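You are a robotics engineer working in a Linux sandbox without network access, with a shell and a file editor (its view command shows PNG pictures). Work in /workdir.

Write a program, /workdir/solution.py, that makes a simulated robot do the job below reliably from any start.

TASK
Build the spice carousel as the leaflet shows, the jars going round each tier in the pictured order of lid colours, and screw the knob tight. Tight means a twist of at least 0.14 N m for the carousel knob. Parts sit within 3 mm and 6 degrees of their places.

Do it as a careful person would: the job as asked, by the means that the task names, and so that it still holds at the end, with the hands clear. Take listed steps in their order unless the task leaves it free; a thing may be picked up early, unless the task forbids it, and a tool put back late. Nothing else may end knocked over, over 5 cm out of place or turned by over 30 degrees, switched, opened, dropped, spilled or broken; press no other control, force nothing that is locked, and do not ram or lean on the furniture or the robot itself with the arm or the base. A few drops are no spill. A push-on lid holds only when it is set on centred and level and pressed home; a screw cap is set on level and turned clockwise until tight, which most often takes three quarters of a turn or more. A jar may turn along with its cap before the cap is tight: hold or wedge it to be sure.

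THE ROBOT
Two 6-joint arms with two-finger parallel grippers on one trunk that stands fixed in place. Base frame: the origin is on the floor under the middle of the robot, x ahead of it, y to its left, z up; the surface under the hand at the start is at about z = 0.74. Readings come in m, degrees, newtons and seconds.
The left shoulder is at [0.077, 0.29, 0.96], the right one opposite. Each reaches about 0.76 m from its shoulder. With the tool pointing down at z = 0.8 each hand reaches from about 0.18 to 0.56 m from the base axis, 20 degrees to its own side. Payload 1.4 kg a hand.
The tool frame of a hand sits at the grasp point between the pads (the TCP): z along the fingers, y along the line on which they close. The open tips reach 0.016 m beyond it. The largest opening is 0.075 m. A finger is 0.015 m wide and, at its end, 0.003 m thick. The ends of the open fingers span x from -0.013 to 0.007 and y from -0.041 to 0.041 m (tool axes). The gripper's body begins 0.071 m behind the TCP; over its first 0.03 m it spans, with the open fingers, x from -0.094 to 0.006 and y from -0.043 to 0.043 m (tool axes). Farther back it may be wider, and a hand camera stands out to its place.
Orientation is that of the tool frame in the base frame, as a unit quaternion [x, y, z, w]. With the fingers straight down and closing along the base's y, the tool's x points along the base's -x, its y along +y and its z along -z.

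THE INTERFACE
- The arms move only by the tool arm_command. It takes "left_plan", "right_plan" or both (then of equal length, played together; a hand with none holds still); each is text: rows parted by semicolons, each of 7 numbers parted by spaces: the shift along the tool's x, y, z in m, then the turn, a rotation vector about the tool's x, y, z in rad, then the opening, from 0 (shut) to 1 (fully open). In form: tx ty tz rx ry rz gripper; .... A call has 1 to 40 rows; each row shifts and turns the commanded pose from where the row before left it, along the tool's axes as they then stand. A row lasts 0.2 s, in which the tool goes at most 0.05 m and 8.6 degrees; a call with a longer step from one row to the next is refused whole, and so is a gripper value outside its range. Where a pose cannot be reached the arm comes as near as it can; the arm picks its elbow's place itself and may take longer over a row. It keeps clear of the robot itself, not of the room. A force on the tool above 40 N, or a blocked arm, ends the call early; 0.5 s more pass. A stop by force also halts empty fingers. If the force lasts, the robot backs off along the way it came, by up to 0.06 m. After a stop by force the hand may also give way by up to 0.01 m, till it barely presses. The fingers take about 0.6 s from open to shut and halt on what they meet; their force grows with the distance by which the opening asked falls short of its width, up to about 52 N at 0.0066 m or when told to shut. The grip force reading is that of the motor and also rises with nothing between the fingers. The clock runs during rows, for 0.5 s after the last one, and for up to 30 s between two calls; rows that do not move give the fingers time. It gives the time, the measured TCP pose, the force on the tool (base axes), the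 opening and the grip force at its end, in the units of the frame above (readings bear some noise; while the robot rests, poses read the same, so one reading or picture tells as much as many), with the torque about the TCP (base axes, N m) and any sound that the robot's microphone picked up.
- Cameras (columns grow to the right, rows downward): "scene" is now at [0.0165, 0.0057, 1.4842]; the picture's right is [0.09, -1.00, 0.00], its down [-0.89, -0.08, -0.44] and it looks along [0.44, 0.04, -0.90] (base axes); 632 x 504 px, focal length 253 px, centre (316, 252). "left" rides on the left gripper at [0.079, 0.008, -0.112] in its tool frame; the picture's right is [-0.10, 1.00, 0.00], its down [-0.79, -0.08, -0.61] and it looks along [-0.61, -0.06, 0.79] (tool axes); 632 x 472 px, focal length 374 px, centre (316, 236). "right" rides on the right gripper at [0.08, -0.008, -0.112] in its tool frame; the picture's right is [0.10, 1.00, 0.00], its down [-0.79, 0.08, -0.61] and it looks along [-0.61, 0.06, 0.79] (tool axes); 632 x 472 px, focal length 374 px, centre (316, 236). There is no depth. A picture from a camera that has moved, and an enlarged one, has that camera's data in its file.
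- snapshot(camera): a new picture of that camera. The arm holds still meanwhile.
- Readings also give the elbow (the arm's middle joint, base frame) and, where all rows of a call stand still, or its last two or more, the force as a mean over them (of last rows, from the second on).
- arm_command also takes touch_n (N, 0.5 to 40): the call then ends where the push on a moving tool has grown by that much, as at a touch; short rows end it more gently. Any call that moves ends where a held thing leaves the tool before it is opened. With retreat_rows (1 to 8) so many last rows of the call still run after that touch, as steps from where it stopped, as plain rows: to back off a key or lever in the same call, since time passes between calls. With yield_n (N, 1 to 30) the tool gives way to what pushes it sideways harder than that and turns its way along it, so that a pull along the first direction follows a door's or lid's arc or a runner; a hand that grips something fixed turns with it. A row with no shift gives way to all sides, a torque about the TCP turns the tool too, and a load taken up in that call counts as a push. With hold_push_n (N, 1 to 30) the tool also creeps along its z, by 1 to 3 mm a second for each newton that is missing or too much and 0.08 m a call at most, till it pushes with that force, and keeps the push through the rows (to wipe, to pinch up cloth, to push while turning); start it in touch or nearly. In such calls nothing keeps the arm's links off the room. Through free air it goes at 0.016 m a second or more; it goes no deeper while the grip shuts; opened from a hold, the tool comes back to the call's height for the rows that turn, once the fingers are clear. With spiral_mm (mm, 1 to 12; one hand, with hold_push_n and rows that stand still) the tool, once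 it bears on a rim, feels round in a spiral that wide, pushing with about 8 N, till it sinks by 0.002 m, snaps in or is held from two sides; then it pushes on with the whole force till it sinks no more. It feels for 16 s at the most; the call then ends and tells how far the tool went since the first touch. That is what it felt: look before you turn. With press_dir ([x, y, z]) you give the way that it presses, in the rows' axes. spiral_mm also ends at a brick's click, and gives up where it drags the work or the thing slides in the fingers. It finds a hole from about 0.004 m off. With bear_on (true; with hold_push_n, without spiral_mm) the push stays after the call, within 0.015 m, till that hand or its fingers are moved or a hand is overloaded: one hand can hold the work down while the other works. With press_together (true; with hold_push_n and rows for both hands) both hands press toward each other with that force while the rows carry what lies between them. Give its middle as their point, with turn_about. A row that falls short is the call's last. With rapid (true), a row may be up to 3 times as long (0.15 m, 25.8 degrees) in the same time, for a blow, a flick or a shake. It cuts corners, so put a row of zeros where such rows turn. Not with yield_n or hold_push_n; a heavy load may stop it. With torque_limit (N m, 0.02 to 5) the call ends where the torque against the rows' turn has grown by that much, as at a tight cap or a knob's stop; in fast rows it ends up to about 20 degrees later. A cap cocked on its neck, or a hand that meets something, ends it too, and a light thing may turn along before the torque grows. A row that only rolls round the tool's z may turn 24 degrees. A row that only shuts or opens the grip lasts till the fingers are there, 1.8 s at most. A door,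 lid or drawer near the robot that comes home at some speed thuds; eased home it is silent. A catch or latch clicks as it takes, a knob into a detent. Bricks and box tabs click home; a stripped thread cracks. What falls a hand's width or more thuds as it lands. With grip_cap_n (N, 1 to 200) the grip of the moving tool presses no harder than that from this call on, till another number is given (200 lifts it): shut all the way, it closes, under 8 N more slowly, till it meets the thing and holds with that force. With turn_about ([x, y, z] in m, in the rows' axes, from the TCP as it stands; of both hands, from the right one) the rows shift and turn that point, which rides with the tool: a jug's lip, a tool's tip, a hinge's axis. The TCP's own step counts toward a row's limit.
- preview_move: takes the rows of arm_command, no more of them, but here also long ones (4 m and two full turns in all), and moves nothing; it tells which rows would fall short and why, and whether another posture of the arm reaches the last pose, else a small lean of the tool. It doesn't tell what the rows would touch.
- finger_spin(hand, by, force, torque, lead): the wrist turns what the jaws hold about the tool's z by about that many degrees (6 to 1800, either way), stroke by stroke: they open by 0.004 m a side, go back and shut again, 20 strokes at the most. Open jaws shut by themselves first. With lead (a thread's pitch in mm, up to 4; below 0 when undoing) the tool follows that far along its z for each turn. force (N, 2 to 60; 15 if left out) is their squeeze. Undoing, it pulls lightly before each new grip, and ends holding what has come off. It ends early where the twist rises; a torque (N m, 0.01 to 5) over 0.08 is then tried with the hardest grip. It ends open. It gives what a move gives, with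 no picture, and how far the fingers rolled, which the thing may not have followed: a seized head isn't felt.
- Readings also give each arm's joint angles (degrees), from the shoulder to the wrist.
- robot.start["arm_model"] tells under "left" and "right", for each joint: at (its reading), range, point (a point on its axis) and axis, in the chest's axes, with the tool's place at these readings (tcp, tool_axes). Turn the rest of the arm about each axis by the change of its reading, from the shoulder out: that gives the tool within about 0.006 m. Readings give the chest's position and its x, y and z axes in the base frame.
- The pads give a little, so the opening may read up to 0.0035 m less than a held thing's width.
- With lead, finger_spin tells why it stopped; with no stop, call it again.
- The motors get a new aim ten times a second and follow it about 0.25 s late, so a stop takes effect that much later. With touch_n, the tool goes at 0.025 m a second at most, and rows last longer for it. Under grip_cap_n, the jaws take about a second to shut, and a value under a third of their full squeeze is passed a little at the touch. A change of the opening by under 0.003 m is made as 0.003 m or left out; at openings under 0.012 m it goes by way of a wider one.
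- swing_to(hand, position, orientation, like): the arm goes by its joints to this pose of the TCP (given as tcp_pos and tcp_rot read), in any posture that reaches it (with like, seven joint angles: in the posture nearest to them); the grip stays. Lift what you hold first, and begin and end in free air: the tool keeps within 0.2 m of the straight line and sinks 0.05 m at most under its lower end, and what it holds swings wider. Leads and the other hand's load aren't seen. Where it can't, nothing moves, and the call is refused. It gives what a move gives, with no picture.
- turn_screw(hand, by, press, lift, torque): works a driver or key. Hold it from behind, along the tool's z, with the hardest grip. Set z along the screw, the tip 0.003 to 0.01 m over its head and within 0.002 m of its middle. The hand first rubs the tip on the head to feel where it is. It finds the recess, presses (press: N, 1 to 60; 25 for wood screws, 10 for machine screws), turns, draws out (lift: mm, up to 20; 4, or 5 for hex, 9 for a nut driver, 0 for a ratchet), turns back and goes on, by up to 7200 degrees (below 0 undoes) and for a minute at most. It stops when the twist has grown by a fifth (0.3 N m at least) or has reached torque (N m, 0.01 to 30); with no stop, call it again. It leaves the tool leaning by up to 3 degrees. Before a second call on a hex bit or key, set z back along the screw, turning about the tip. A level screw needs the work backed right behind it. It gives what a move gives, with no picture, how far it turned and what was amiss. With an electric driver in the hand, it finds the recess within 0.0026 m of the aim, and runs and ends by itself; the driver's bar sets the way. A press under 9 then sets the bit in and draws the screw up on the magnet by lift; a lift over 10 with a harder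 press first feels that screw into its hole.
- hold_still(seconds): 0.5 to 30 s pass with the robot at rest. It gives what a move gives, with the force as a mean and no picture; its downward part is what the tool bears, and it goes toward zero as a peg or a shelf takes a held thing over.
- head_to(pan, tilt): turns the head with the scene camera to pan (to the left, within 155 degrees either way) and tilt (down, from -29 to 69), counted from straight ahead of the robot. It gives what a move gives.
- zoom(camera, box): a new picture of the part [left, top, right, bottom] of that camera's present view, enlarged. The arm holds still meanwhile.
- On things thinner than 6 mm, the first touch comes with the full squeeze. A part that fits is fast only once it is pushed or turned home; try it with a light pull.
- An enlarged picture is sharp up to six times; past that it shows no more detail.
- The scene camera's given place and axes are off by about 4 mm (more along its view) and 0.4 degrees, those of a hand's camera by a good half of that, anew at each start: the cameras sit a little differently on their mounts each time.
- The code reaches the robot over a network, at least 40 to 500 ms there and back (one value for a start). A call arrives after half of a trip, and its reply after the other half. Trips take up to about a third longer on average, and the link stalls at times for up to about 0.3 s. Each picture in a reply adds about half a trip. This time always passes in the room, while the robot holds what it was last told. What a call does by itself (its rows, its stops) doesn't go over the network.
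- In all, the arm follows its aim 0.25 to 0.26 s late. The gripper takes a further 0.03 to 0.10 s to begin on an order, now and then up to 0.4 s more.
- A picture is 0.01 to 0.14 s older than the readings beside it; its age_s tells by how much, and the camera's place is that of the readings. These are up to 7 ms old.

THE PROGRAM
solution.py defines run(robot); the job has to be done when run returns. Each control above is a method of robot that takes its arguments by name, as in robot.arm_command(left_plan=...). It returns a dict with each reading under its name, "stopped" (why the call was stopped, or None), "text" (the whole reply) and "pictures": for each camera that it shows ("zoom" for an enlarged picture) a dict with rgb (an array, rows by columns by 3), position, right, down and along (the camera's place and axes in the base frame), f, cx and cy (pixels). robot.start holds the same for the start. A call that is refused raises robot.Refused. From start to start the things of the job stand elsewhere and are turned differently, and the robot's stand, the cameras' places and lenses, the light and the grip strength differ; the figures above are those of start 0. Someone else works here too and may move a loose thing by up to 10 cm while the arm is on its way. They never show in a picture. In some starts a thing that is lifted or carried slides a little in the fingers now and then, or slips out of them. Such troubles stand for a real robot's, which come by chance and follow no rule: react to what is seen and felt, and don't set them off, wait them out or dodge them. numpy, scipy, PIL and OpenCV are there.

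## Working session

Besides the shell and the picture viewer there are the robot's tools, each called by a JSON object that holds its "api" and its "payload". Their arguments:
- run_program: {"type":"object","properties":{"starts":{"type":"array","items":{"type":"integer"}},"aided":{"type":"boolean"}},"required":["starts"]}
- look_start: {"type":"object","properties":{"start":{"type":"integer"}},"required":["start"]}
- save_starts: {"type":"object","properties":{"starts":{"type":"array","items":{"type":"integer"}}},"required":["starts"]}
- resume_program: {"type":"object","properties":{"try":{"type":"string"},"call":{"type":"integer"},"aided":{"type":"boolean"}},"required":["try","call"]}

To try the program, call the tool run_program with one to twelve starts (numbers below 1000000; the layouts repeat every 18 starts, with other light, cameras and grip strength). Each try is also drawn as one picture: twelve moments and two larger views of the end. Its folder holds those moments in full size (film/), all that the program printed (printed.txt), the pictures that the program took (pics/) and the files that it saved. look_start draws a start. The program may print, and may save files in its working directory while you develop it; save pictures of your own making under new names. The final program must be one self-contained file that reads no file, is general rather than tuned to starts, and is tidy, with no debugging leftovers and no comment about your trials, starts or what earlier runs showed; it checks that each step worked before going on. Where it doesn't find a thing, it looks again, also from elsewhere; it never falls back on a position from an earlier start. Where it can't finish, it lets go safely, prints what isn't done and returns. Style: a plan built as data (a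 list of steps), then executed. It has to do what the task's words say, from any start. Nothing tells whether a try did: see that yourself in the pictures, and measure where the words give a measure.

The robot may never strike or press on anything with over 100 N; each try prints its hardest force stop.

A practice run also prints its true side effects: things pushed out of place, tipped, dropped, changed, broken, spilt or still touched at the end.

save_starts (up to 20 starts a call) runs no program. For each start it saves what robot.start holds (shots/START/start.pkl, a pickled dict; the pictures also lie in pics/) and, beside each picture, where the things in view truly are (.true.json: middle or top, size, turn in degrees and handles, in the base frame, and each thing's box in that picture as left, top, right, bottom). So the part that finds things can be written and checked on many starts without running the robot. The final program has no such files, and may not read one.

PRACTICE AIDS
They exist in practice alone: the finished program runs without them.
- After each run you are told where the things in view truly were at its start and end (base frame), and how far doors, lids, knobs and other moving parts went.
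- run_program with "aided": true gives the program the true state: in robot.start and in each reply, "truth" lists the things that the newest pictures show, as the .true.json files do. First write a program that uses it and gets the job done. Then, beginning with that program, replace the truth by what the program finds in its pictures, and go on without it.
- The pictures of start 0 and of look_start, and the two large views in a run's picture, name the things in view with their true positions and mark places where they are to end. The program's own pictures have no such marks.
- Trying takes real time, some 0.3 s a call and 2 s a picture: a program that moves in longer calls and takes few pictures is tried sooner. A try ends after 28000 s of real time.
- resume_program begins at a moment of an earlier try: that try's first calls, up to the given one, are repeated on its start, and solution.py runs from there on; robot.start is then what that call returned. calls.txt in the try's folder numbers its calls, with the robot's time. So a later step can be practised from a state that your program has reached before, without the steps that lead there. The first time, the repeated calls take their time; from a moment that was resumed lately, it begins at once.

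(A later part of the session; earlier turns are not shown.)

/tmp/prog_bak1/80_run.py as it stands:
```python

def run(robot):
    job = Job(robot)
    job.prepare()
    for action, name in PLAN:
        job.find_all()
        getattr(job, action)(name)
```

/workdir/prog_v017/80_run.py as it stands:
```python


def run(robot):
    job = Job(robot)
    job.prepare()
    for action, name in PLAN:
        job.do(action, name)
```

```bash
cd /workdir; cat prog/70_skills.py prog/80_run.py
```

```text
# ---------------------------------------------------------------------------- doing the job

GRIP_FORCE = 30
TIGHT = 0.22  # N m, safely above the 0.14 asked for
MOST_TURNS = 12
IN_HAND = spread((1.5, 0.5, 1.5), (1, 3, 1))
CREEP = spread((1.5, 0.1, 1.5), (0.3, 2, 0.3))  # in the fingers, from one look to the next
ATTEMPTS = 8
EASY = 2  # the cost up to which a stance leaves good room

HEAD_POSES = [(0, 60), (6, 55), (-6, 65)]  # pan and tilt in degrees
# Where the hand cameras look from (x, y to the own side, z, heading to the own side, tilt).
LOOKOUTS = [(0.36, 0.3, 1.03, 0, 15), (0.27, 0.12, 1.02, -140, 0), (0.27, 0.3, 0.98, -100, -15),
            (0.36, 0.08, 1.05, -20, 10), (0.3, 0.35, 1.02, 40, 0), (0.46, 0.3, 1.05, -10, 25)]

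Choice = namedtuple("Choice", "cost arm stance")


class Job:
    def __init__(self, robot):
        self.robot, self.world = robot, World()
        self.arms = self.world.hands = [Arm(robot, self.world, side) for side in SIDES]
        self.scene = self.whole = self.spots = None
        self.stack, self.first_ring = [], {}
        self.goals = {}  # for each part that has been on its way, where it belongs

    # ------------------------------------------------------------------------ looking

    def prepare(self):
        """Clear the view, find all parts and learn both arms' errors."""
        for arm in self.arms:
            arm.follow(np.array([arm.joints, np.r_[arm.joints[0], arm.parked[1:]], arm.parked]), 0.03)
            arm.anchor(arm.parked)
        if not any(self.overview(pan, tilt) for pan, tilt in HEAD_POSES):
            raise Trouble("the leaflet and the foot were not found")
        for arm in self.arms:
            for lookout in LOOKOUTS[:2]:
                self.look_from(arm, lookout)
        self.world.belief.pin(self.scene.slots)
        self.find_all()
        places = np.array([place_of(part.pose()) for part in self.world.parts])
        self.spots = grid(np.arange(0.26, places[:, 0].max(), 0.03),
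                          np.arange(places[:, 1].min(), places[:, 1].max(), 0.03), (TABLE,))

    def overview(self, pan, tilt):
        """Turn the head and seek everything from there. Returns whether the leaflet and the foot were found."""
        self.robot.head_to(pan=pan, tilt=tilt)
        picture = self.robot.snapshot(camera="scene")["pictures"]["scene"]
        self.scene = Body(self.world.belief, None, camera_pose(picture), spread((3, 0, 4), 0.3))
        self.whole = View(self.world, self.scene, picture)
        score, frame = self.close_up(grid((0.5, 0.92), (-0.3, 0.3), (TABLE, TABLE + 0.2))).leaflet()
        if score > 0.5:
            self.world.leaflet = [LEAFLET.moved(frame)]
        panorama = self.panorama()
        panorama.calibrate(Marks(self.world.belief, None, PLATE_EDGE))
        self.survey(panorama)
        return bool(self.world.leaflet) and self.world.foot.known

    def zoom(self, left, top, width, height):
        box = [float(x) for x in (left, top, left + width, top + height)]
        return self.robot.zoom(camera="scene", box=box)["pictures"]["zoom"]

    def panorama(self):
        """The whole workspace at four times the scene camera's scale."""
        height, width = np.array(self.whole.image.shape[:2]) // 4
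        top = round(self.whole.project(grid(WORKSPACE[0], (0,), (TABLE,)))[:, 1].mean()) - height
        tiles = [[self.zoom(i * width, top + j * height, width, height) for i in range(4)] for j in range(2)]
        rgb = np.vstack([np.hstack([tile["rgb"] for tile in row]) for row in tiles])
        return View(self.world, self.scene, {**tiles[0][0], "rgb": rgb})

    def close_up(self, points):
        """The scene camera's view of some points and what lies around them."""
        full = np.array(self.whole.image.shape[1::-1])
        pixels = self.whole.project(points)
        size = full * np.clip(((np.ptp(pixels, axis=0) + 20) / full).max(), 1 / 6, 1)
        corner = ((pixels.min(0) + pixels.max(0) - size) / 2).clip(0, full - size)
        return View(self.world, self.scene, self.zoom(*corner, *size))

    def survey(self, view):
        """Update the belief from a view, and seek the missing parts in it."""
        grades = self.world.check(view)
        self.world.search(view)
        return grades

    def look(self, arm, seek=False):
        if arm.load:
            arm.load.loosen(CREEP)
        view = View(self.world, arm.camera, self.robot.snapshot(camera=arm.side)["pictures"][arm.side])
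        if arm.opening > FULL_OPENING - MM:
            view.calibrate(arm.fingers)
        rough = view.doubt() > 8
        if rough:
            view.align()
        grades = self.world.check(view, widest=2 if rough else 10)
        if seek:
            self.world.search(view)
        return grades

    def look_from(self, arm, lookout):
        x, y, z, heading, tilt = lookout
        self.give_way(arm)
        tool = pose((x, y * arm.sign, z)) @ tool_turn(heading * arm.sign * DEG, tilt * DEG)
        goal = arm.solve(tool).clip(LOWEST + LIMIT_SLACK, HIGHEST - LIMIT_SLACK)
        if min(Room(self.world, arm, FULL_OPENING).clearance(goal)) > 0.02:
            arm.travel(goal)
            self.look(arm, seek=True)

    def give_way(self, arm=None):
        """Park the arms, all but one."""
        for other in self.arms:
            if other is not arm and abs(other.joints - other.parked).max() > 5 * DEG:
                other.rise()
                other.travel(other.parked)

    def find_all(self):
        """Seek the missing parts: from above, at their goals, and then with each hand's camera."""
        if self.world.missing():
            self.give_way()
            self.survey(self.panorama())
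        for part in self.world.missing():
            if part in self.goals:
                self.seen_at(part, self.goals[part])
        for arm in self.arms:
            for lookout in LOOKOUTS[1:]:
                if self.world.missing() and not arm.load:
                    self.look_from(arm, lookout)
        if self.world.missing():
            raise Trouble("not found: " + ", ".join(part.name for part in self.world.missing()))

    def seen_at(self, part, goal, arm=None):
        """Whether a hand's camera or the scene camera shows a part at a goal; if not, it is missing."""
        part.attach(*goal)
        part.known = True
        seen = arm and self.look(arm).get(part, 0) > SEEN
        if not seen and self.world.check(self.close_up(part.rods().skin())).get(part, 0) < SEEN:
            self.lose(part)
        return part.known

    def lose(self, part):
        part.attach(None, part.pose(), ON_TABLE)
        part.known = False

    def check_load(self, arm):
        part = arm.load
        if arm.opening < part.width() - 6 * MM or self.look(arm).get(part, 1) < LOST:
            raise Trouble(f"the {part.name} part is not in the hand as it should be")

    def home_in(self, arm, target, point, tolerance, helped=False):
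        """Look and settle until a point of the tool's frame is where the target pose puts it."""
        for _ in range(7):
            self.check_load(arm) if arm.load else self.look(arm)
            if helped:
                self.world.check(self.close_up(np.vstack([part.rods().skin() for part in (self.world.foot, arm.load)])))
            miss = carry(arm.pose(), point()) - carry(target(), point())
            if norm(miss * (1, 1, 0.5)) < tolerance:
                return
            arm.settle(target())
            tolerance *= 1.15
        raise Trouble("the hand does not come to its place")

    # ------------------------------------------------------------------------ choosing

    def choose(self, part, give=None, frame=None, but=(), extra=()):
        """The best arm and stance to take a part, so that give(arm, held) has a stance to let go of it.

        For looking ahead, the part may be thought at another pose, with some parts gone and extra rods there.
        """
        frame = part.pose() if frame is None else frame
        offers = [(cost + norm((place_of(frame) - place_of(arm.base))[:2]) ** 2, arm, tools)
                  for cost, tools in grips(part.shape, frame) for arm in self.arms]
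        by_plate = PLATE.distance(raised(frame, 0.07)[None, :3, 3])[0] < 0.06
        offers = [(*offer, False) for offer in offers] + [(cost + 0.5, *rest, True) for cost, *rest in offers if by_plate]
        best = Choice(np.inf, None, None)
        for cost, arm, tools, slanted in sorted(offers, key=lambda offer: offer[0]):
            if cost < best.cost and slack(arm.solve(tools)).max() > LIMIT_SLACK:
                width = part.shape.width(inverse(tools[0]) @ frame)
                room = Room(self.world, arm, width + 2 * SPARE, but=[part, *but], extra=extra)
                take = room.stance(tools, slanted=slanted)
                cost += take.cost
                if give and cost < best.cost:
                    cost += give(arm, inverse(take.tool) @ frame).cost
                best = Choice(cost, arm, take) if cost < best.cost else best
        return best

    def relay(self, part, but=()):
        """The best way to take a part so that it can be put on the table again."""
        return self.choose(part, partial(self.on_table, part), but=but)

    def later_cost(self, part, frame):
        """How hard it will be to take a part at a pose once the carousel has grown until that part's turn."""
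        height = 105 if part.name in (*LOWER, "spacer", "turntable") else 195
        carousel = rod(85, 0, height, place_of(self.world.foot.pose()))
        return self.choose(part, frame=frame, but=self.world.loose(), extra=[carousel]).cost

    def in_the_way(self, part):
        """The loose part that most hinders the taking of a part."""
        others = [other for other in self.world.loose() if other is not part]
        _, arm, stance = self.relay(part, but=others)
        if not arm or not others:
            raise Trouble(f"there is no grip on the {part.name} part")
        skin = carry(stance.tool, arm.skin(part.shape.width(inverse(stance.tool) @ part.pose()) + 2 * SPARE))
        return min(others, key=lambda other: other.rods().distance(skin).min())

    def seat(self, part=None):
        """The place on the post where the next part comes to rest."""
        height = FOOT_TOP + sum(below.shape.height for below in self.stack if below.name != "knob")
        return place_of(self.world.foot.pose()) + (THREAD_START if part and part.name == "knob" else height) * Z

    def post_top(self):
        return place_of(self.world.foot.pose()) + POST_TOP * Z

    def on_post(self, part, arm, held):
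        """The stance in which a hand lets go of a part on the post: as low as the post lets it come."""
        seat, top = self.seat(part), self.post_top()
        skin = carry(inverse(held), arm.skin(part.shape.width(held)))
        over = skin[norm(skin[:, :2], axis=1) < 11 * MM, 2]
        drop = max(0, top[2] + 8 * MM - over.min(initial=1) - seat[2])
        if drop > max(0, top[2] - seat[2] - 15 * MM) or abs(held[1, 2]) > 0.7:
            return NO_STANCE
        room = Room(self.world, arm, part.shape.width(held) + 2 * LOOSE, but=[part, self.world.foot, *self.stack[-1:]])
        lifts = np.linspace(0, top[2] + 25 * MM - seat[2] - drop, 4)
        stance = room.stance(holding_tools(held, seat + drop * Z), lifts, len(lifts))
        return stance._replace(cost=stance.cost + 2 * drop)

    def table_stances(self, part, arm, held):
        """Stances in which a hand puts a part on free spots, the handiest first: standing, and then lying."""
        room = Room(self.world, arm, part.shape.width(held) + 2 * LOOSE, but=[part])
        free = Rods(room.rods).distance(self.spots + 0.015 * Z) - part.shape.radius
        reach = norm((self.spots - place_of(arm.base))[:, :2], axis=1)
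        spots = []
        for i in np.argsort(0.3 * abs(reach - 0.34) + 0.1 * abs(self.spots[:, 1]) - np.minimum(free, 0.1)):
            if free[i] > 0.02 and reach[i] < 0.55 and all(norm(self.spots[i] - spot) > 0.05 for spot in spots):
                spots.append(self.spots[i])
        lying = part.shape.lying() if len(part.shape.bands) else None
        ways = [(0, spot, HEADINGS, 0) for spot in spots[:8] if abs(held[1, 2]) < 0.7]
        ways += [(2, spot + lying[2, 3] * Z, headings, np.arccos(lying[2, 2]))
                 for spot in spots[:4] if lying is not None for headings in np.split(HEADINGS, 9)]
        for cost, *way in ways:
            stance = room.stance(holding_tools(held, *way))
            if stance.cost < EASY:
                yield stance._replace(cost=cost + stance.cost)

    def on_table(self, part, arm, held):
        return next(self.table_stances(part, arm, held), NO_STANCE)

    def stroke(self, knob):
        """The arm that turns the knob best, and its tool's poses about the foot through one clockwise stroke."""
        offers, foot = [], pose(place_of(self.world.foot.pose()))
        for cost, tools in grips(knob.shape, pose(self.seat() + 2 * MM * Z)):
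            for arm in self.arms:
                slacks = slack(arm.solve(raised(tools[:, None], LIFTS[:3]))).min(1)
                for first, count in grid(range(len(tools)), (5, 9, 13)):
                    steps = first - np.arange(count)
                    strain = 3 * np.exp(-slacks[steps].min() / (4 * DEG))
                    offers.append((cost + strain - 0.1 * count, arm, inverse(foot) @ tools[steps]))
        return min(offers, key=lambda offer: offer[0])[1:]

    def ring(self, lid):
        """The top turntable, and the place on it for a lid colour."""
        tier = [part for part in self.stack if part.name == "turntable"][-1]
        lids = LOWER if lid in LOWER else UPPER
        if tier not in self.first_ring:
            jars = np.array([place_of(self.part(name).pose()) for name in lids])
            ways = [norm(jars - carry(tier.pose(), np.roll(RINGS, -k, 0)), axis=1).sum() for k in range(6)]
            self.first_ring[tier] = np.argmin(ways)
        return tier, RINGS[(self.first_ring[tier] + lids.index(lid)) % 6] + RING_FLOOR * Z

    def part(self, name):
        """The part of that name to build in next: one that is on its way, or else the one nearest to the foot."""
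        parts = [part for part in self.world.parts if part.name == name and part not in self.stack]
        return min(parts, key=lambda part: (not part.parent, norm(place_of(part.pose()) - self.seat())))

    # ------------------------------------------------------------------------ handling

    def fetch(self, part, give):
        """Get a part into a hand that has a stance to give it, by way of the table if need be."""
        for _ in range(8):
            if part.parent:
                arm, stance = part.parent, give(part.parent, part.local())
                if stance.tool is not None:
                    return arm, stance
                self.put_down(arm, lambda frame: self.choose(part, give, frame).cost)
            choice = self.choose(part, give)
            if choice.cost > 2 * EASY:
                relay = self.relay(part)
                choice = relay if relay.cost + 2 * EASY < choice.cost else choice
            if choice.arm:
                self.take(part, choice.arm, choice.stance)
            else:
                self.set_aside(self.in_the_way(part), place_of(part.pose()))
        raise Trouble(f"no grip brings the {part.name} part to its place")

    def set_aside(self, part, away_from):
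        """Move a part to a spot where it is easy to take later on."""
        _, arm, stance = self.relay(part)
        if not arm:
            raise Trouble(f"the {part.name} part cannot be set aside")
        self.take(part, arm, stance)
        self.put_down(arm, lambda frame: self.later_cost(part, frame) + EASY * (norm(place_of(frame) - away_from) < 0.17))

    def take(self, part, arm, stance):
        planned = part.pose()
        width = part.shape.width(inverse(stance.tool) @ planned)

        def target():
            shift = inverse(planned) @ part.pose()
            if not part.known or norm(place_of(shift)) > 8 * MM or norm(turn_of(shift)) > 10 * DEG:
                raise Trouble(f"the {part.name} part has been moved")
            return part.pose() @ inverse(planned) @ stance.tool

        self.give_way(arm)
        arm.asked = width + 2 * SPARE
        arm.travel(arm.posture(raised(target(), stance.lift, stance.slanted)))
        part.loosen(spread((2, 2, 0), (0, 0, 0 if part.upright() else 3)))
        self.look(arm)
        self.survey(self.close_up(place_of(planned) + 0.16 * circle(4)))
        room = Room(self.world, arm, arm.asked, but=[part])
        way = arm.posture(raised(target(), np.linspace(0, stance.lift, 4), stance.slanted))
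        if self.world.missing() or min(min(room.clearance(joints, at_table=True)) for joints in way) < -MM:
            raise Trouble(f"things around the {part.name} part have been moved")
        arm.dive(raised(target(), MM), stance.slanted)
        self.home_in(arm, target, lambda: PAD[None], 2.2 * MM)
        self.close_on(arm, part, width)
        held = inverse(arm.pose()) @ part.pose()
        part.attach(arm, pose(-carry(held, part.shape.middle)[0] * Y) @ held, IN_HAND)
        arm.load = part
        arm.rise()
        self.check_load(arm)

    def close_on(self, arm, part, width):
        arm.shut(GRIP_FORCE)
        if not -5 * MM < arm.opening - width < 2 * MM:
            arm.open(width + 2 * SPARE)
            raise Trouble(f"the fingers did not close on the {part.name} part")

    def bring(self, arm, stance, place, gap, tolerance, helped=False):
        """Carry the load to a gap above place(); returns the tool's pose as a function of that height."""
        part, frame = arm.load, stance.tool @ arm.load.local()
        heading, lean = heading_of(stance.tool), np.arccos(frame[2, 2].clip(-1, 1))
        top = frame[2, 3] + stance.lift - place()[2]

        def over(height):
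            return holding_tools(part.local(), place() + height * Z, heading, lean)

        arm.travel(arm.posture(over(top)))
        self.check_load(arm)
        arm.dive(over(gap + 2 * MM))
        self.home_in(arm, lambda: over(gap), lambda: place_of(part.local())[None], tolerance, helped)
        return over

    def let_go(self, arm, goal):
        """Open, rise, and look whether the part is now at its goal: a parent, a pose on it and its doubt."""
        part, width, arm.load = arm.load, arm.load.width(), None
        part.attach(*goal)
        arm.open(width + 2 * LOOSE)
        if part.parent:
            self.jolt()
        arm.rise()
        if not self.seen_at(part, goal, arm):
            raise Trouble(f"the {part.name} part is not seen in its place")

    def jolt(self):
        """A touch may have shifted the foot and turned the turntables."""
        self.world.foot.loosen(spread((1.5, 1.5, 0), 0))
        for part in self.stack:
            part.loosen(spread(0, (0, 0, 2)))

    def put_down(self, arm, hardship=lambda frame: 0):
        """Put the load on the table, at a pose from which it is not hard to go on."""
        part, offers = arm.load, []
        for stance in islice(self.table_stances(part, arm, part.local()), 16):
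            offers.append((hardship(stance.tool @ part.local()), stance))
            if offers[-1][0] < EASY:
                break
        if not offers:
            raise Trouble(f"there is no room to put the {part.name} part down")
        stance = min(offers, key=lambda offer: offer[0])[1]
        spot = place_of(stance.tool @ part.local())
        over = self.bring(arm, stance, lambda: spot, 6 * MM, 4 * MM)
        arm.settle(over(-MM), free=False)
        frame = part.pose()
        if part.upright():
            rest = pose(turn=bearing(frame[:, 0]) * Z)
        else:
            rest = pose(turn=bearing(frame[:, 2]) * Z) @ part.shape.lying()
        place = (place_of(frame) - place_of(rest)) * (1, 1, 0) + TABLE * Z
        self.let_go(arm, (None, pose(place) @ rest, spread((3, 3, 0.1), (0.02, 0.02, 6))))

    def recover(self):
        """Back off from the parts, and find out whether a hand has lost what it held."""
        self.jolt()
        for arm in self.arms:
            if arm.load:
                arm.shut(GRIP_FORCE)
                if arm.opening < 12 * MM:
                    self.lose(arm.load)
                    arm.load = None
            arm.rise()

    # ------------------------------------------------------------------------ the steps

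    def do(self, action, name):
        """Carry out one step of the plan, in several attempts if need be."""
        for attempt in range(ATTEMPTS):
            self.world.unrest = 0.3 * attempt
            try:
                if attempt:
                    self.recover()
                self.find_all()
                for arm in self.arms:
                    if arm.load and (arm.load.name != name or attempt % 3 == 2):
                        self.put_down(arm)
                return getattr(self, action)(name)
            except Trouble as trouble:
                print(f"{action} {name}: {trouble}")
        raise Trouble(f"{ATTEMPTS} attempts failed")

    def make_room(self, _):
        """Set aside the parts which the growing carousel would shut in."""
        for part in self.world.loose():
            later = self.later_cost(part, part.pose())
            if later > EASY and self.choose(part).cost < later - 0.5 and self.relay(part).arm:
                self.set_aside(part, self.seat())

    def thread(self, name):
        """Slide a part down the post."""
        part = self.part(name)
        if part.parent is not self.world.foot:
            self.slide_on(part)
        self.stack.append(part)

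    def slide_on(self, part):
        arm, stance = self.fetch(part, partial(self.on_post, part))
        depth = place_of(stance.tool @ part.local())[2] - self.post_top()[2]
        seat = self.seat(part) - place_of(self.world.foot.pose())

        def goal():
            turn = turn_of(inverse(self.world.foot.pose()) @ part.pose()) * Z
            return self.world.foot, pose(seat, turn), spread((0.4, 0.4, 0.5), (0.3, 0.3, 5))

        over = self.bring(arm, stance, self.post_top, 4 * MM, 1.3 * MM, helped=True)
        self.goals[part] = goal()
        arm.settle(over(-10 * MM), rows=24, free=False)
        if place_of(part.pose())[2] - self.post_top()[2] > -3.5 * MM:
            raise Trouble(f"the {part.name} did not go onto the post")
        arm.glide(over(depth), pace=0.006, free=False)
        self.let_go(arm, goal())

    def tighten(self, _):
        """Turn the knob clockwise, stroke by stroke, until it withstands the torque twice and sits on its collar."""
        knob = self.stack[-1]
        arm, stroke = self.stroke(knob)

        def tools(height=0):
            return pose(place_of(self.world.foot.pose()) + height * Z) @ stroke

        self.give_way(arm)
        arm.asked = knob.shape.grip + 2 * SPARE
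        arm.travel(arm.posture(tools(LIFTS[2])[0]))
        self.look(arm)
        arm.dive(tools()[0])
        turned = stops = 0
        while stops < 2:
            knob.loosen(spread((0, 0, 0.5), 0))
            self.home_in(arm, lambda: tools()[0], lambda: PAD[None], 2 * MM)
            self.close_on(arm, knob, knob.shape.grip)
            begun, path = heading_of(arm.pose()), arm.posture(tools(-MM))
            try:
                arm.follow(np.vstack([arm.joints, path[1:]]), 0.035, free=False, torque_limit=TIGHT)
                stops = 0
            except Tight:
                stops += 1
            turn = (begun - heading_of(arm.pose()) + 1) % (2 * np.pi) - 1
            turned, stops = turned + turn, min(stops, 1) if turn > 10 * DEG else stops
            knob.rest = raised(knob.rest, -PITCH * turn / (2 * np.pi))
            arm.open(knob.shape.grip + 2 * SPARE)
            if turned > MOST_TURNS * 2 * np.pi:
                raise Trouble("the knob turns without getting tight")
            back = arm.posture(tools()[:1 + abs(path - arm.joints).sum(1).argmin()])
            arm.follow(np.vstack([arm.joints, back[::-1]]), 0.045, free=False)
        arm.rise()
        knob.loosen(spread((0, 0, 1), 0))
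        self.look(arm)
        self.world.check(self.close_up(knob.rods().skin()))
        if place_of(knob.pose())[2] - self.seat()[2] > 3 * MM:
            raise Trouble("the knob has jammed above its collar")

    def inspect(self, name):
        """With the hands clear, see that each jar of a tier is in its ring, and put it back if not."""
        self.give_way()
        for jar in map(self.part, LOWER if name == "lower tier" else UPPER):
            if not jar.parent or not self.seen_at(jar, self.goals[jar]):
                self.find_all()
                self.load(jar.name)
                raise Trouble(f"the {jar.name} jar had left its ring")

    def finish(self):
        """Put down what a hand still holds, and take both hands clear."""
        for _ in range(3):
            try:
                self.recover()
                for arm in self.arms:
                    if arm.load:
                        self.put_down(arm)
                return self.give_way()
            except Trouble as trouble:
                print(f"Clearing the hands: {trouble}")

    def load(self, lid):
        """Set a jar in its ring."""
        jar, (tier, spot) = self.part(lid), self.ring(lid)
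        if jar.parent is tier:
            return
        rim = RING_TOP - RING_FLOOR

        def ring():
            return carry(tier.pose(), spot[None])[0]

        def in_ring(arm, held):
            return Room(self.world, arm, jar.shape.grip + 2 * LOOSE, but=[jar]).stance(holding_tools(held, ring()))

        arm, stance = self.fetch(jar, in_ring)
        self.goals[jar] = tier, pose(spot), spread((1, 1, 0.3), 0.2)
        over = self.bring(arm, stance, ring, rim + 5 * MM, 1.5 * MM)
        arm.settle(over(-MM), free=False)
        if place_of(jar.pose())[2] - ring()[2] > rim / 2:
            raise Trouble(f"the {jar.name} jar did not go into its ring")
        self.let_go(arm, self.goals[jar])


def run(robot):
    job, steps = Job(robot), list(PLAN)
    try:
        job.prepare()
        while steps:
            job.do(*steps[0])
            steps.pop(0)
    except (Trouble, robot.Refused) as trouble:
        print(f"Giving up: {trouble}")
    job.finish()
    print("Not done: " + "; ".join(map(" ".join, steps)) if steps else "The carousel is built and its knob is tight.")
```

```bash
cd /workdir; cat prog/30_world.py prog/45_scene.py prog/50_planning.py
```

```text
# ---------------------------------------------------------------------------- what is believed

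def spread(shift, turn):
    """Standard deviations of a pose from mm and degrees, each one number or three."""
    return np.r_[np.broadcast_to(shift, 3) * MM, np.broadcast_to(turn, 3) * DEG]


class Belief:
    """A Kalman filter over the errors of all poses."""

    def __init__(self):
        self.mean, self.cov = np.zeros(0), np.zeros((0, 0))

    def add(self, deviations):
        slots = len(self.mean) + np.arange(len(deviations))
        self.mean = np.r_[self.mean, 0 * deviations]
        self.cov = block_diag(self.cov, np.diag(deviations**2))
        return slots

    def forget(self, slots, deviations):
        self.mean[slots] = self.cov[slots] = self.cov[:, slots] = 0
        self.loosen(slots, deviations)

    def loosen(self, slots, deviations):
        self.cov[slots, slots] += deviations**2

    def pin(self, slots):
        """Take some states as they stand for true from now on."""
        self.update(np.eye(len(self.mean))[slots], np.eye(len(slots)) * 1e12, np.zeros(len(slots)))

    def update(self, motion, weight, pull, shrink=True):
        """Take in a measurement of motion @ state, given in information form."""
        mixed = self.cov @ motion.T
        gain = mixed @ inverse(np.eye(6) + weight @ motion @ mixed)
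        self.mean += gain @ pull
        if shrink:
            cov = self.cov - gain @ weight @ mixed.T
            self.cov = (cov + cov.T) / 2


class Body:
    """Something with an uncertain pose on its parent; without a parent, in the base frame."""

    def __init__(self, belief, parent, local, deviations):
        self.belief, self.parent, self.rest = belief, parent, local
        self.slots = belief.add(deviations)

    def attach(self, parent, local, deviations):
        self.parent, self.rest = parent, local
        self.belief.forget(self.slots, deviations)

    def loosen(self, deviations):
        self.belief.loosen(self.slots, deviations)

    def local(self):
        return twisted(self.rest, self.belief.mean[self.slots])

    def pose(self):
        return self.parent.pose() @ self.local() if self.parent else self.local()

    def motion(self):
        """How it moves with each state, as columns (velocity at the base's origin, turn)."""
        columns = self.parent.motion() if self.parent else np.zeros((6, len(self.belief.mean)))
        axes = self.parent.pose()[:3, :3] if self.parent else np.eye(3)
        columns[:3, self.slots[:3]] = columns[3:, self.slots[3:]] = axes
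        columns[:3, self.slots[3:]] = np.cross(place_of(self.pose()), axes.T).T
        return columns


def motion_at(point, columns):
    """The same columns with the velocity taken at a point."""
    return np.vstack([columns[:3] + np.cross(columns[3:].T, point).T, columns[3:]])


ON_TABLE = spread((20, 20, 0.1), (0.02, 0.02, 6))


class Part(Body):
    """A part of the carousel; it is known once a picture has shown where it is."""

    def __init__(self, belief, name):
        super().__init__(belief, None, pose(), ON_TABLE)
        self.name, self.known = name, False
        self.shape = SHAPES["jar" if name in LIDS else name]
        self.colours, self.size = np.array(COLOURS[name]), self.shape.radius

    def rods(self):
        return self.shape.rods.moved(self.pose())

    def middle(self):
        return carry(self.pose(), self.shape.middle)

    def width(self):
        """How far it keeps the fingers apart that hold it."""
        return self.shape.width(self.local())

    def upright(self):
        return self.pose()[2, 2] > 0.7

    def outline(self, view, frame):
        """Points and tangents of the edges that a view would show of the part at a pose."""
        eye = place_of(inverse(frame) @ view.frame)
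        points, tangents = self.shape.outline(eye, max(4 * norm(eye) / view.focal, 1.5 * MM))
        shown = view.shows(carry(frame, points), self)
        shown[shown] = ~self.shape.rods.hides(points[shown], eye, 0)
        return carry(frame, points[shown]), tangents[shown] @ frame[:3, :3].T


class Marks(Body):
    """Straight edges of the robot itself, which tell how a camera sits."""

    def __init__(self, belief, parent, lines):
        middle = lines.mean((0, 1))
        super().__init__(belief, parent, pose(middle), np.zeros(6))
        self.size = abs(lines - middle).max()
        self.points = np.linspace(lines[:, 0], lines[:, 1], 20).reshape(-1, 3) - middle
        self.tangents = np.tile(lines[:, 1] - lines[:, 0], (20, 1))

    def outline(self, view, frame):
        return carry(frame, self.points), self.tangents @ frame[:3, :3].T


class Hand:
    """An arm's true posture: its motors' readings plus offsets, sag under load and play.

    Its stand is a little off, too, which tells less and less as the arm stretches.
    """

    STAND = spread((14, 9, 3), 0.7)
    OFFSETS = np.array([1, 1, 1, 2.5, 2, 3]) * DEG
    SAG = np.array([0, 0.05, 0.07, 0.4, 0.5, 0]) * DEG  # for each N m
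    PLAY = np.array([0.12, 0.06, 0.06, 0.1, 0.12, 0.12]) * DEG
    STAND_LIMIT = 7.7 * DEG  # the most that the stand's error amounts to in any joint

    def __init__(self, belief, side):
        self.belief, self.side, self.sign = belief, side, SIDES[side]
        self.base = pose((0.06, 0.3 * self.sign, 0.96))
        self.slots = belief.add(np.r_[self.STAND, self.OFFSETS, self.SAG, self.PLAY])
        self.stand, self.offsets, _, self.play = np.split(self.slots, 4)
        self.joints, self.opening = np.zeros(6), FULL_OPENING
        edges = FINGER_EDGES + FULL_OPENING / 2 * Y
        self.fingers = Marks(belief, self, np.vstack([edges, edges * (1, -1, 1)]))
        pieces = [(corners * (1, side, 1), side) for corners in FINGER for side in (1, -1)]
        pieces += [(corners * (1, -self.sign, 1), 0) for corners in PALM + CAMERA]
        self.pieces = [(Block.around(corners), hull_skin(corners), side) for corners, side in pieces]
        self.latest = (None, None)

    def errors(self, joints, change=0):
        """The true base at some readings, and what has to be added to these."""
        stand, offsets, sag, play = np.split(self.belief.mean[self.slots] + change, 4, -1)
        offsets = offsets + play + sag * gravity_torques(chain(self.base, joints))
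        slopes = joint_twists(chain(self.base, joints + offsets), place_of(self.base))
        amount = abs(inverse(slopes) @ stand[..., None]).max(-2)
        return twisted(self.base, stand / np.maximum(amount / self.STAND_LIMIT, 1)), offsets

    def frames(self, joints, change=0):
        base, offsets = self.errors(joints, change)
        return chain(base, joints + offsets)

    def solve(self, tool):
        """The readings at which the tool truly is at a pose; NaN where it is out of reach."""
        mean = self.belief.mean
        joints = solve_joints(twisted(self.base, mean[self.stand]), tool) - mean[self.offsets]
        for _ in range(3):
            base, offsets = self.errors(np.nan_to_num(joints))
            joints = np.where(np.isnan(joints), np.nan, solve_joints(base, tool) - offsets)
        return joints

    def tools(self):
        """The tool's pose, and then the same with each of the arm's errors changed a little."""
        key = np.r_[self.joints, self.belief.mean[self.slots]].tobytes()
        if key != self.latest[0]:
            self.latest = key, self.frames(self.joints, 1e-6 * np.eye(25, 24, -1))[:, 6]
        return self.latest[1]

    def pose(self):
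        return self.tools()[0]

    def motion(self):
        columns, steps = np.zeros((6, len(self.belief.mean))), self.tools()[1:] @ inverse(self.pose())
        columns[:, self.slots] = np.c_[place_of(steps), turn_of(steps)].T / 1e-6
        return columns

    def blocks(self):
        """The gripper's pieces where they are now; the last two are the camera and its stalk."""
        tool = self.pose()
        return [block.moved(tool @ pose(side * self.opening / 2 * Y)) for block, _, side in self.pieces]

    def limbs(self):
        places = place_of(self.frames(self.joints))
        return Rods([np.r_[places[a], places[b], radius] for a, b, radius in LIMBS])

    def skin(self, opening):
        return np.vstack([points + side * opening / 2 * Y for _, points, side in self.pieces])

    def keep_out(self, joints, skin):
        """How far the gripper is from the zone round the plate that the controller shuns, and which way is out."""
        points = carry(chain(self.base, joints)[6], skin)
        margins = np.interp(skin[:, 2:], np.array([-80, -72, -45, -30]) * MM, np.array([3, 10, 10, 7]) * MM)
        heights = points @ PLATE.planes[:, :3].T + PLATE.planes[:, 3] - margins
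        nearest = heights[heights.max(1).argmin()]
        return nearest.max(), PLATE.planes[nearest.argmax(), :3]


SLIDE = spread((5, 0.2, 5), (1, 9, 1))


class World:
    """The parts, the cameras and the arms as they are believed to be."""

    def __init__(self):
        self.belief, self.random = Belief(), np.random.default_rng(0)
        self.hands, self.leaflet = [], []
        self.unrest = 0  # chance in the choice of poses, so that a second attempt differs from the first
        names = ["foot"] + [name for action, name in PLAN if action in ("thread", "load")]
        self.parts = [Part(self.belief, name) for name in names]
        self.foot = self.parts[0]

    def known(self):
        return [part for part in self.parts if part.known]

    def missing(self):
        return [part for part in self.parts if not part.known]

    def loose(self):
        return [part for part in self.parts[1:] if not part.parent]

    def rods(self, but=()):
        rows = [part.rods().rows for part in self.known() if part not in but]
        return Rods(np.vstack(rows) if rows else [])

    def screens(self, camera):
        """All but the parts that can stand in a camera's way."""
        solids = [PLATE, *self.leaflet]
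        for hand in self.hands:
            solids += hand.blocks()[:-2] if camera.parent is hand else hand.blocks() + [hand.limbs()]
        return solids

    def is_free(self, part, frame, gap=-4 * MM):
        """Whether there is room on the table for a part at a pose."""
        middle = carry(frame, part.shape.middle)
        gaps = [norm((other.middle() - middle)[0, :2]) - other.shape.radius
                for other in self.known() if other is not part and not other.parent]
        gaps += [board.distance(middle)[0] for board in self.leaflet]
        return min(gaps, default=1) - part.shape.radius > gap

    def check(self, view, widest=10):
        """Refine the belief by all that a view shows. Returns the grades of the parts in view.

        A loose part that has gone from its place counts as missing from then on.
        """
        grades = {}
        for part in sorted(self.known(), key=lambda part: -len(part.outline(view, part.pose())[0])):
            fit = view.fit([part], widest)
            if fit and fit.grade < SURE and (part.parent or part is self.foot):
                fit = self.refit(view, part, fit)
            if fit:
                grades[part] = fit.grade
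                if fit.grade > SEEN:
                    view.accept(fit)
                elif fit.grade < LOST and fit.count > 25 and not part.parent and part is not self.foot:
                    part.known = False
        return grades

    def refit(self, view, part, fit):
        """A better fit, if a part has slid in the fingers or has been pushed or spun."""
        if part.parent in self.hands:
            deviations = SLIDE
        elif part is self.foot:
            deviations = spread((6, 6, 0), 0)
        elif part.name == "turntable":
            deviations = spread(0, (0, 0, 10))
        else:
            return fit
        cov = self.belief.cov.copy()
        part.loosen(deviations)
        wide = view.fit([part], widest=30)
        if wide and wide.grade > max(fit.grade + 0.08, SEEN):
            return wide
        self.belief.cov = cov
        return fit

    def search(self, view):
        """Look for the missing parts all over a view."""
        for shape in sorted(SHAPES.values(), key=lambda shape: -shape.radius):
            parts = [part for part in self.missing() if part.shape is shape]
            if not parts:
                continue
            frames = view.standing_spots(shape, parts)
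            frames += [frame for part in parts if len(shape.bands) for frame in view.lying_spots(part)]
            offers = [self.rate(view, parts, frame) for frame in frames if self.is_free(parts[0], frame)]
            spots = []
            for worths, frame in sorted(offers, key=lambda offer: -offer[0].max()):
                apart = [norm(carry(frame, shape.middle) - carry(other, shape.middle)) for _, other in spots]
                if worths.max() > 0.3 and min(apart, default=1) > 1.8 * shape.radius:
                    spots.append((worths, frame))
            table = np.reshape([worths for worths, _ in spots], (-1, len(parts)))
            for i, j in zip(*linear_sum_assignment(table, maximize=True)):
                parts[j].attach(None, spots[i][1], ON_TABLE)
                fit = view.fit([parts[j]], widest=2)
                if table[i, j] > 0.3 and fit and fit.grade > SEEN:
                    parts[j].known = True
                    view.accept(fit)

    def rate(self, view, parts, frame):
        """How much the picture near a pose looks like each of some like parts, and the pose that fits best."""
        parts[0].attach(None, frame, ON_TABLE)
        fit = view.fit(parts[:1], widest=3 * MM * view.focal / norm(place_of(frame) - view.eye))
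        if not fit or fit.grade < SEEN:
            return np.zeros(len(parts)), frame
        ray = place_of(fit.frame) - view.eye
        place = view.eye + ray * (frame[2, 3] - view.eye[2]) / ray[2]
        frame = twisted(frame, np.r_[place - place_of(frame), turn_of(fit.frame @ inverse(frame)) * Z])
        return fit.grade * np.array([view.resemblance(part, fit.frame) for part in parts]), frame

# ---------------------------------------------------------------------------- planning

class Trouble(Exception):
    """A step did not go as it should."""


class Tight(Trouble):
    """A turn has met the torque that was to end it."""


LIMIT_SLACK = 4 * DEG
TILTS = np.arange(-35, 66, 5) * DEG
HEADINGS = np.arange(0, 360, 10) * DEG
LIFTS = np.array([0, 30, 60, 90]) * MM
SPARE = 8 * MM  # room beside a part for each finger as it comes
LOOSE = 4 * MM  # the same as it lets go

# One way for a hand to be at a part: the tool's pose, and how high and which way it can rise from there.
Stance = namedtuple("Stance", "cost tool lift slanted")
NO_STANCE = Stance(np.inf, None, 0, False)


def grips(shape, frame):
    """Ways to take a part that stands or lies at a pose: a cost, and tool poses that all hold it alike."""
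    if frame[2, 2] > 0.7:
        for tips, tilt in grid(shape.tips, TILTS):
            tool = tool_turn(0, tilt) @ pose(-PAD)
            tool = raised(tool, tips - carry(tool, FINGER[0])[:, 2].min())
            yield (tilt - 12 * DEG) ** 2 + (tips < shape.tips[0]), frame @ pose(turn=outer(HEADINGS, Z)) @ tool
        return
    holds = [(rank, quarter, band[:2].mean()) for rank, band in enumerate(shape.bands) for quarter in (0, 2)]
    holds += [(1, quarter, shape.height / 2) for quarter in (1, 3) if shape.height < 60 * MM]
    for rank, quarter, level in holds:
        between = carry(frame, outer([level], Z))[0]
        for tilt, lean in grid(np.arange(-45, 46, 5), (0,) if quarter % 2 else (0, -20, 20)) * DEG:
            tool = tool_turn(bearing(frame[:, 2]) + quarter * np.pi / 2, tilt)
            tool = pose(between, lean * frame[:3, 2]) @ tool @ pose(-PAD)
            finger = FINGER[0] + (shape.width(inverse(tool) @ frame) / 2 + SPARE) * Y
            lowest = carry(tool, np.vstack([finger, finger * (1, -1, 1)]))[:, 2].min()
            tool = tool @ pose(max(0, TABLE + 3 * MM - lowest) / tool[2, 2] * Z)
            yield 0.3 * tilt**2 + 2 * abs(lean) + rank, tool[None]


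def holding_tools(held, place, headings=HEADINGS, lean=0):
    """The tool's poses, for some headings, that have a held part at a place, leaning by an angle."""
    down = tool_turn(0, 0)
    axis = (down @ held)[:3, 2]
    side = np.cross(axis, Z)
    righting = pose(turn=side / (norm(side) + 1e-12) * (np.arccos(axis[2].clip(-1, 1)) - lean))
    tools = pose(turn=outer(headings, Z)) @ righting @ down
    return pose(place - place_of(tools @ held)) @ tools


def heading_of(tool):
    return bearing(tool[:, 1]) - np.pi / 2


class Room:
    """What one arm has to keep clear of, and the search for poses and paths that do."""

    def __init__(self, world, hand, opening, load=None, but=(), extra=()):
        self.world, self.hand = world, hand
        self.skin = self.gripper = hand.skin(opening)
        if load:
            self.skin = np.vstack([self.skin, carry(load.local(), load.shape.skin)])
        self.rods = np.vstack([world.rods(but=[load, *but]).rows, PLINTHS.rows, *extra])
        self.blocks = [PLATE, *world.leaflet]

    def distance(self, points):
        """From each point to the nearest thing but the table, up to 0.1 m."""
        ends, reach = self.rods[:, :6].reshape(-1, 2, 3), self.rods[:, 6:] + 0.1
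        near = ((ends.min(1) - reach < points.max(0)) & (ends.max(1) + reach > points.min(0))).all(1)
        gaps = [solid.distance(points) for solid in [Rods(self.rods[near]), *self.blocks]]
        return np.min(gaps + [np.minimum(ROOM - abs(points[:, 1]), 0.1)], 0)

    def clearance(self, joints, at_table=False):
        """The room around the arm and under the hand; at the table the fingertips do not count for that."""
        frames = self.hand.frames(joints)
        skin, places = carry(frames[6], self.skin), place_of(frames)
        limbs = np.vstack([np.linspace(places[2], places[3], 5), np.linspace(places[3], places[4], 3)])
        around = min(self.distance(skin).min(), self.distance(limbs).min() - 0.06,
                     self.hand.keep_out(joints, self.gripper)[0] + 3 * MM)
        return around, skin[self.skin[:, 2] < (-40 * MM if at_table else 1), 2].min() - TABLE

    def stance(self, tools, lifts=LIFTS, needed=2, slanted=False):
        """The best of some tool poses, each reached down through the first lifts at least."""
        joints = self.hand.solve(raised(tools[:, None], lifts, slanted))
        slacks = np.minimum.accumulate(slack(joints), 1)
        costs = np.exp(-slacks / (6 * DEG)) + 0.15 * np.arange(len(lifts))[::-1] + 0.05 * joints[:, :1, 5] ** 2
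        costs += self.world.random.uniform(0, self.world.unrest, (len(tools), 1))
        costs[~(slacks > LIMIT_SLACK)] = costs[:, :needed - 1] = np.inf
        best = NO_STANCE
        for i in np.argsort(costs.min(1)):
            gap, crowding = np.inf, 0
            for k, posture in enumerate(joints[i]):
                if costs[i, k:].min() + crowding >= best.cost:
                    break
                gap = min(gap, *self.clearance(posture, at_table=True))
                crowding = 4 * np.exp(-gap / (5 * MM)) if gap > 2 * MM else np.inf
                if costs[i, k] + crowding < best.cost:
                    best = Stance(costs[i, k] + crowding, tools[i], lifts[k], slanted)
        return best

    def path(self, goal):
        """Postures from here to a goal: the straight way in the joints, bulged as little as will do.

        If it can, the hand passes above the height of the loose parts, as these may be moved meanwhile.
        """
        shares = (1 - np.cos(np.linspace(0, np.pi, 41))) / 2
        straight = self.hand.joints + outer(shares, goal - self.hand.joints)
        ends = np.array([self.clearance(joints) for joints in straight[[0, -1]]]) - 3 * MM
        bulges = self.world.random.normal((0, -12, -6, 0, 0, 0), (10, 14, 16, 10, 5, 5), (200, 6)) * DEG
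        bulges[:, 3] -= bulges[:, 1] + bulges[:, 2]
        bulges = np.vstack([np.zeros(6), bulges[np.argsort(norm(bulges, axis=1))]])
        order = np.argsort(np.arange(len(shares)) % 5 != 2, kind="stable")
        for margins, slopes in (((25, 85), (0.2, 0.5)), ((15, 75), (0.1, 0.3)), ((10, 15), (0.05, 0.1))):
            for bulge in bulges:
                path = straight + outer(np.sqrt(np.sin(np.pi * shares).clip(0)), bulge)
                path[1:-1] = path[1:-1].clip(LOWEST + LIMIT_SLACK, HIGHEST - LIMIT_SLACK)
                places = place_of(self.hand.frames(path)[:, 6])
                away = norm(places[:, None] - places[[0, -1]], axis=2)
                wanted = np.minimum((ends + outer(away, slopes)).min(1), np.array(margins) * MM)
                if all((self.clearance(path[i]) > wanted[i]).all() for i in order):
                    return path
        raise Trouble("there is no clear way for the arm")
```

```bash
cd /workdir; cat dev/spy.py; ls runs/022_start13 | head -30; wc -l runs/022_start*/dev.txt; grep -n PRINT runs/022_start*/dev.txt
```

```text
# ======================================================================== development harness
import pickle, time, traceback, json, os
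np.set_printoptions(precision=2, suppress=True, linewidth=200)
_NAMES={'chili':'red','paprika':'orange','turmeric':'yellow','cumin':'brown','pepper':'black','garlic':'white','oregano':'green','mint':'teal','thyme':'blue','sumac':'purple','ginger':'pink','sage':'grey'}
def _name(n):
    w=n.split()
    return _NAMES.get(w[0]) or next((k for k in ('foot','turntable','collar','spacer','knob') if k in w),n)
_LOG=open('dev.txt','w');_S=dict(n=0,t=0,truth=[],rec=[])
def say(*a): print(*a,file=_LOG,flush=True)
class Spy:
    def __init__(s,r): s._r=r;s.start=r.start;s.Refused=r.Refused
    def __getattr__(s,name):
        f=getattr(s._r,name)
        def call(**k):
            _S['n']+=1
            try: r=f(**k)
            except s.Refused as e: say('#%d %s REFUSED %s'%(_S['n'],name,e));raise
            _S['t']=r.get('time_s',_S['t'])
            if r.get('truth'): _S['truth']=r['truth'];_S['tn']=_S['n']
            _S['rec'].append((_S['n'],name,k,{**r,'pictures':{c:{**p,'rgb':cv2.imencode('.jpg',np.asarray(p['rgb']),[1,97,cv2.IMWRITE_JPEG_SAMPLING_FACTOR,cv2.IMWRITE_JPEG_SAMPLING_FACTOR_444])[1]} for c,p in r.get('pictures',{}).items()}}))
            if name not in('snapshot','zoom'):
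                h=k.get('hand') or ('left' if 'left_plan' in k else 'right')
                o={a:(b.count(';')+1 if a.endswith('plan') else b) for a,b in k.items() if a not in('position','orientation')}
                x={a:b for a,b in r.items() if b and not a.startswith(('left_','right_','chest','head','time_s','text','pictures','truth','left joints','right joints'))}
                say('#%d %.1fs %s %s F%s T%s w%.1f g%.0f'%(_S['n'],_S['t'],name,o,r.get(h+'_wrist_force'),r.get(h+'_torque'),r.get(h+'_width',0)/MM,r.get(h+'_finger_force',0)),x or '')
            return r
        return call
def _overlay(v,parts,grades):
    im=(np.clip(v.image*.62,0,1)**.8*255).astype(np.uint8);sc=1.5 if im.shape[1]<1000 else 1
    if sc!=1: im=cv2.resize(im,None,fx=sc,fy=sc,interpolation=cv2.INTER_CUBIC)
    for p in parts:
        u,n,s=v.edges([p],np.zeros(6))
        for x in u: cv2.circle(im,tuple(((x+.5)*sc*16-8).astype(int)),14,(0,255,0) if grades.get(p,1)>SEEN else (255,0,255),-1,cv2.LINE_AA,4)
        if len(u): cv2.putText(im,p.name+(' %.2f'%grades[p] if p in grades else ''),tuple((u.max(0)*sc).astype(int)),0,.45,(0,0,255),1)
    return im
def _truth_of(p):
    T=_S['truth'];T=T['things'] if isinstance(T,dict) else T
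    c=[t for t in T if _name(t['name'])==p.name]
    return min(c,key=lambda t:norm(p.middle()[0]-t['centre'])) if c else None
def _wrap(cls,name,after=None,before=None):
    f=getattr(cls,name)
    def g(self,*a,**k):
        if before: before(self,*a,**k)
        r=f(self,*a,**k)
        if after: after(self,r,*a,**k)
        return r
    setattr(cls,name,g)
def _after_take_in(world,grades,view,*a,**k):
    job=_S['job'];grades=grades or {}
    cam=view.camera.parent.side if view.camera.parent else 'scene'
    cv2.imwrite('ov_%04d.jpg'%_S['n'],_overlay(view,job.world.known(),grades)[...,::-1],[1,80])
    say('#%d view %s:'%(_S['n'],cam),' '.join('%s %.2f'%(p.name,g) for p,g in grades.items()),'| missing',[p.name for p in job.world.missing()])
    if _S.get('tn')==_S['n']:
        out=[]
        for p in [job.world.foot]+[a.load for a in job.arms if a.load]+[_S.get('part')]:
            t=p and _truth_of(p)
            if t and p.name not in [o[0] for o in out]: out.append((p.name,(p.middle()[0]-t['centre'])/MM,'tilt %.1f/%s'%(np.arccos(p.pose()[2,2].clip(-1,1))/DEG,t['tilt']),t['centre'],t['yaw']))
        say('      belief-truth',*[x for o in out for x in o])
_wrap(World,'check',_after_take_in)
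def _before_search(w,v): _S['miss']=w.missing()
def _after_search(w,r,v):
    if _S['miss']:
        say('#%d search found'%_S['n'],[(p.name,(place_of(p.pose())[:2]/MM).round().tolist(),'' if p.upright() else 'lying') for p in _S['miss'] if p.known],'missing',[p.name for p in w.missing()])
        cv2.imwrite('ov_%04ds.jpg'%_S['n'],_overlay(v,w.known(),{})[...,::-1],[1,80])
_wrap(World,'search',_after_search,_before_search)
_wrap(View,'leaflet',lambda v,r:say('leaflet',r[0],place_of(r[1]),turn_of(r[1])/DEG))
_wrap(Job,'prepare',before=lambda job:_S.update(job=job))
_print=print
def print(*a,**k):
    _print(*a,**k)
    if 'file' not in k: say('PRINT',*a)
_wrap(Arm,'follow',lambda a,r,path,*x,**k:say('      follow',a.side,'q',a.joints/DEG,'err',(a.joints-path[-1])/DEG,'mm',(place_of(chain(a.base,a.joints)[6])-place_of(chain(a.base,path[-1])[6]))/MM,'fric',a.friction))
_wrap(Arm,'settle',lambda a,r,tool,*x,**k:say('      settle',a.side,'err',(a.joints-a.solve(tool))/DEG,'mm',(place_of(a.pose())-place_of(tool))/MM,'bias',a.bias/DEG))
def _after_choose(job,c,part,*a,**k):
    _S['part']=part
    say('   choice',part.name,c.arm and '%s cost %.2f tilt %.0f head %.0f lift %.0f'%(c.arm.side,c.cost,np.arcsin(-c.stance.tool[2,0])/DEG,heading_of(c.stance.tool)/DEG,c.stance.lift/MM))
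def _before_take(job,part,arm,st):
    _S['part']=part
    say('   choice',part.name,'%s cost %.2f tilt %.0f head %.0f lift %.0f slant %d'%(arm.side,st.cost,np.arcsin(-st.tool[2,0])/DEG,heading_of(st.tool)/DEG,st.lift/MM,st.slanted),'at',place_of(part.pose())/MM)
_wrap(Job,'take',before=_before_take)
_wrap(Job,'bring',before=lambda job,arm,st,*a,**k:say('   bring cost %.2f tilt %.0f head %.0f lift %.0f'%(st.cost,np.arcsin(-st.tool[2,0])/DEG,heading_of(st.tool)/DEG,st.lift/MM),'to',place_of(st.tool@arm.load.local())/MM))
class _P(pickle.Pickler):
    def persistent_id(s,o):
        if isinstance(o,Spy): return 'robot'
        if isinstance(o,type) and globals().get(o.__name__) is o: return 'cls '+o.__name__
        if isinstance(o,Shape): return 'shape '+next(k for k,v in SHAPES.items() if v is o)
class _U(pickle.Unpickler):
    def persistent_load(s,i):
        return s.robot if i=='robot' else globals()[i[4:]] if i.startswith('cls') else SHAPES[i[6:]]
def save_state(job,tag):
    with open('state_%04d.pkl'%_S['n'],'wb') as f: _P(f).dump(job)
    say('=== state at call',_S['n'],tag,'t=%.0f cpu=%.0f'%(_S['t'],time.process_time()))
def load_state(spy,path):
    u=_U(open(path,'rb'));u.robot=spy;_S['n']=int(path[-8:-4]);_S['job']=u.load();return _S['job']
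_wrap(Job,'do',before=lambda job,*a:save_state(job,a))
_real_run=run
def run(robot):
    spy=Spy(robot)
    try: (globals().get('experiment') or _real_run)(spy)
    except Exception:
        say(traceback.format_exc());print(traceback.format_exc().splitlines()[-1])
    finally:
        pickle.dump([(0,'start',{},robot.start)]+_S['rec'],open('rec.pkl','wb'));print('calls',_S['n'],'t',_S['t'],'cpu %.0f'%time.process_time())
calls.txt
dev.txt
film
film.png
ov_0015.jpg
ov_0015s.jpg
ov_0018.jpg
ov_0021.jpg
ov_0026.jpg
ov_0029.jpg
ov_0032.jpg
ov_0033.jpg
ov_0035.jpg
ov_0037.jpg
ov_0040.jpg
ov_0043.jpg
ov_0045.jpg
ov_0046.jpg
ov_0048.jpg
ov_0049.jpg
ov_0054.jpg
ov_0055.jpg
ov_0060.jpg
ov_0061.jpg
ov_0063.jpg
ov_0065.jpg
ov_0076.jpg
ov_0076s.jpg
ov_0079.jpg
ov_0080.jpg
  1102 runs/022_start1/dev.txt
  1336 runs/022_start13/dev.txt
  1085 runs/022_start4/dev.txt
  3523 total
runs/022_start1/dev.txt:544:PRINT thread knob: the right arm was stopped: stopped in row 6 (right hand): the held thing left the tool; the commanded pose is now the measured one
runs/022_start1/dev.txt:1101:PRINT The carousel is built and its knob is tight.
runs/022_start1/dev.txt:1102:PRINT calls 615 t 1508.7 cpu 151
runs/022_start13/dev.txt:107:PRINT thread turntable: the turntable part has been moved
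runs/022_start13/dev.txt:128:PRINT thread turntable: the turntable part has been moved
runs/022_start13/dev.txt:180:PRINT thread turntable: the turntable did not go onto the post
runs/022_start13/dev.txt:257:PRINT load black: the left arm was stopped: stopped in row 25 (left hand): the arm was blocked; the commanded pose is now the measured one
runs/022_start13/dev.txt:460:PRINT load red: the red jar did not go into its ring
runs/022_start13/dev.txt:643:PRINT thread collar: the collar did not go onto the post
runs/022_start13/dev.txt:715:PRINT thread knob: the knob did not go onto the post
runs/022_start13/dev.txt:1294:PRINT load green: the green jar did not go into its ring
runs/022_start13/dev.txt:1335:PRINT The carousel is built and its knob is tight.
runs/022_start13/dev.txt:1336:PRINT calls 746 t 1632.6 cpu 163
runs/022_start4/dev.txt:1084:PRINT The carousel is built and its knob is tight.
runs/022_start4/dev.txt:1085:PRINT calls 594 t 1547.0 cpu 129
```

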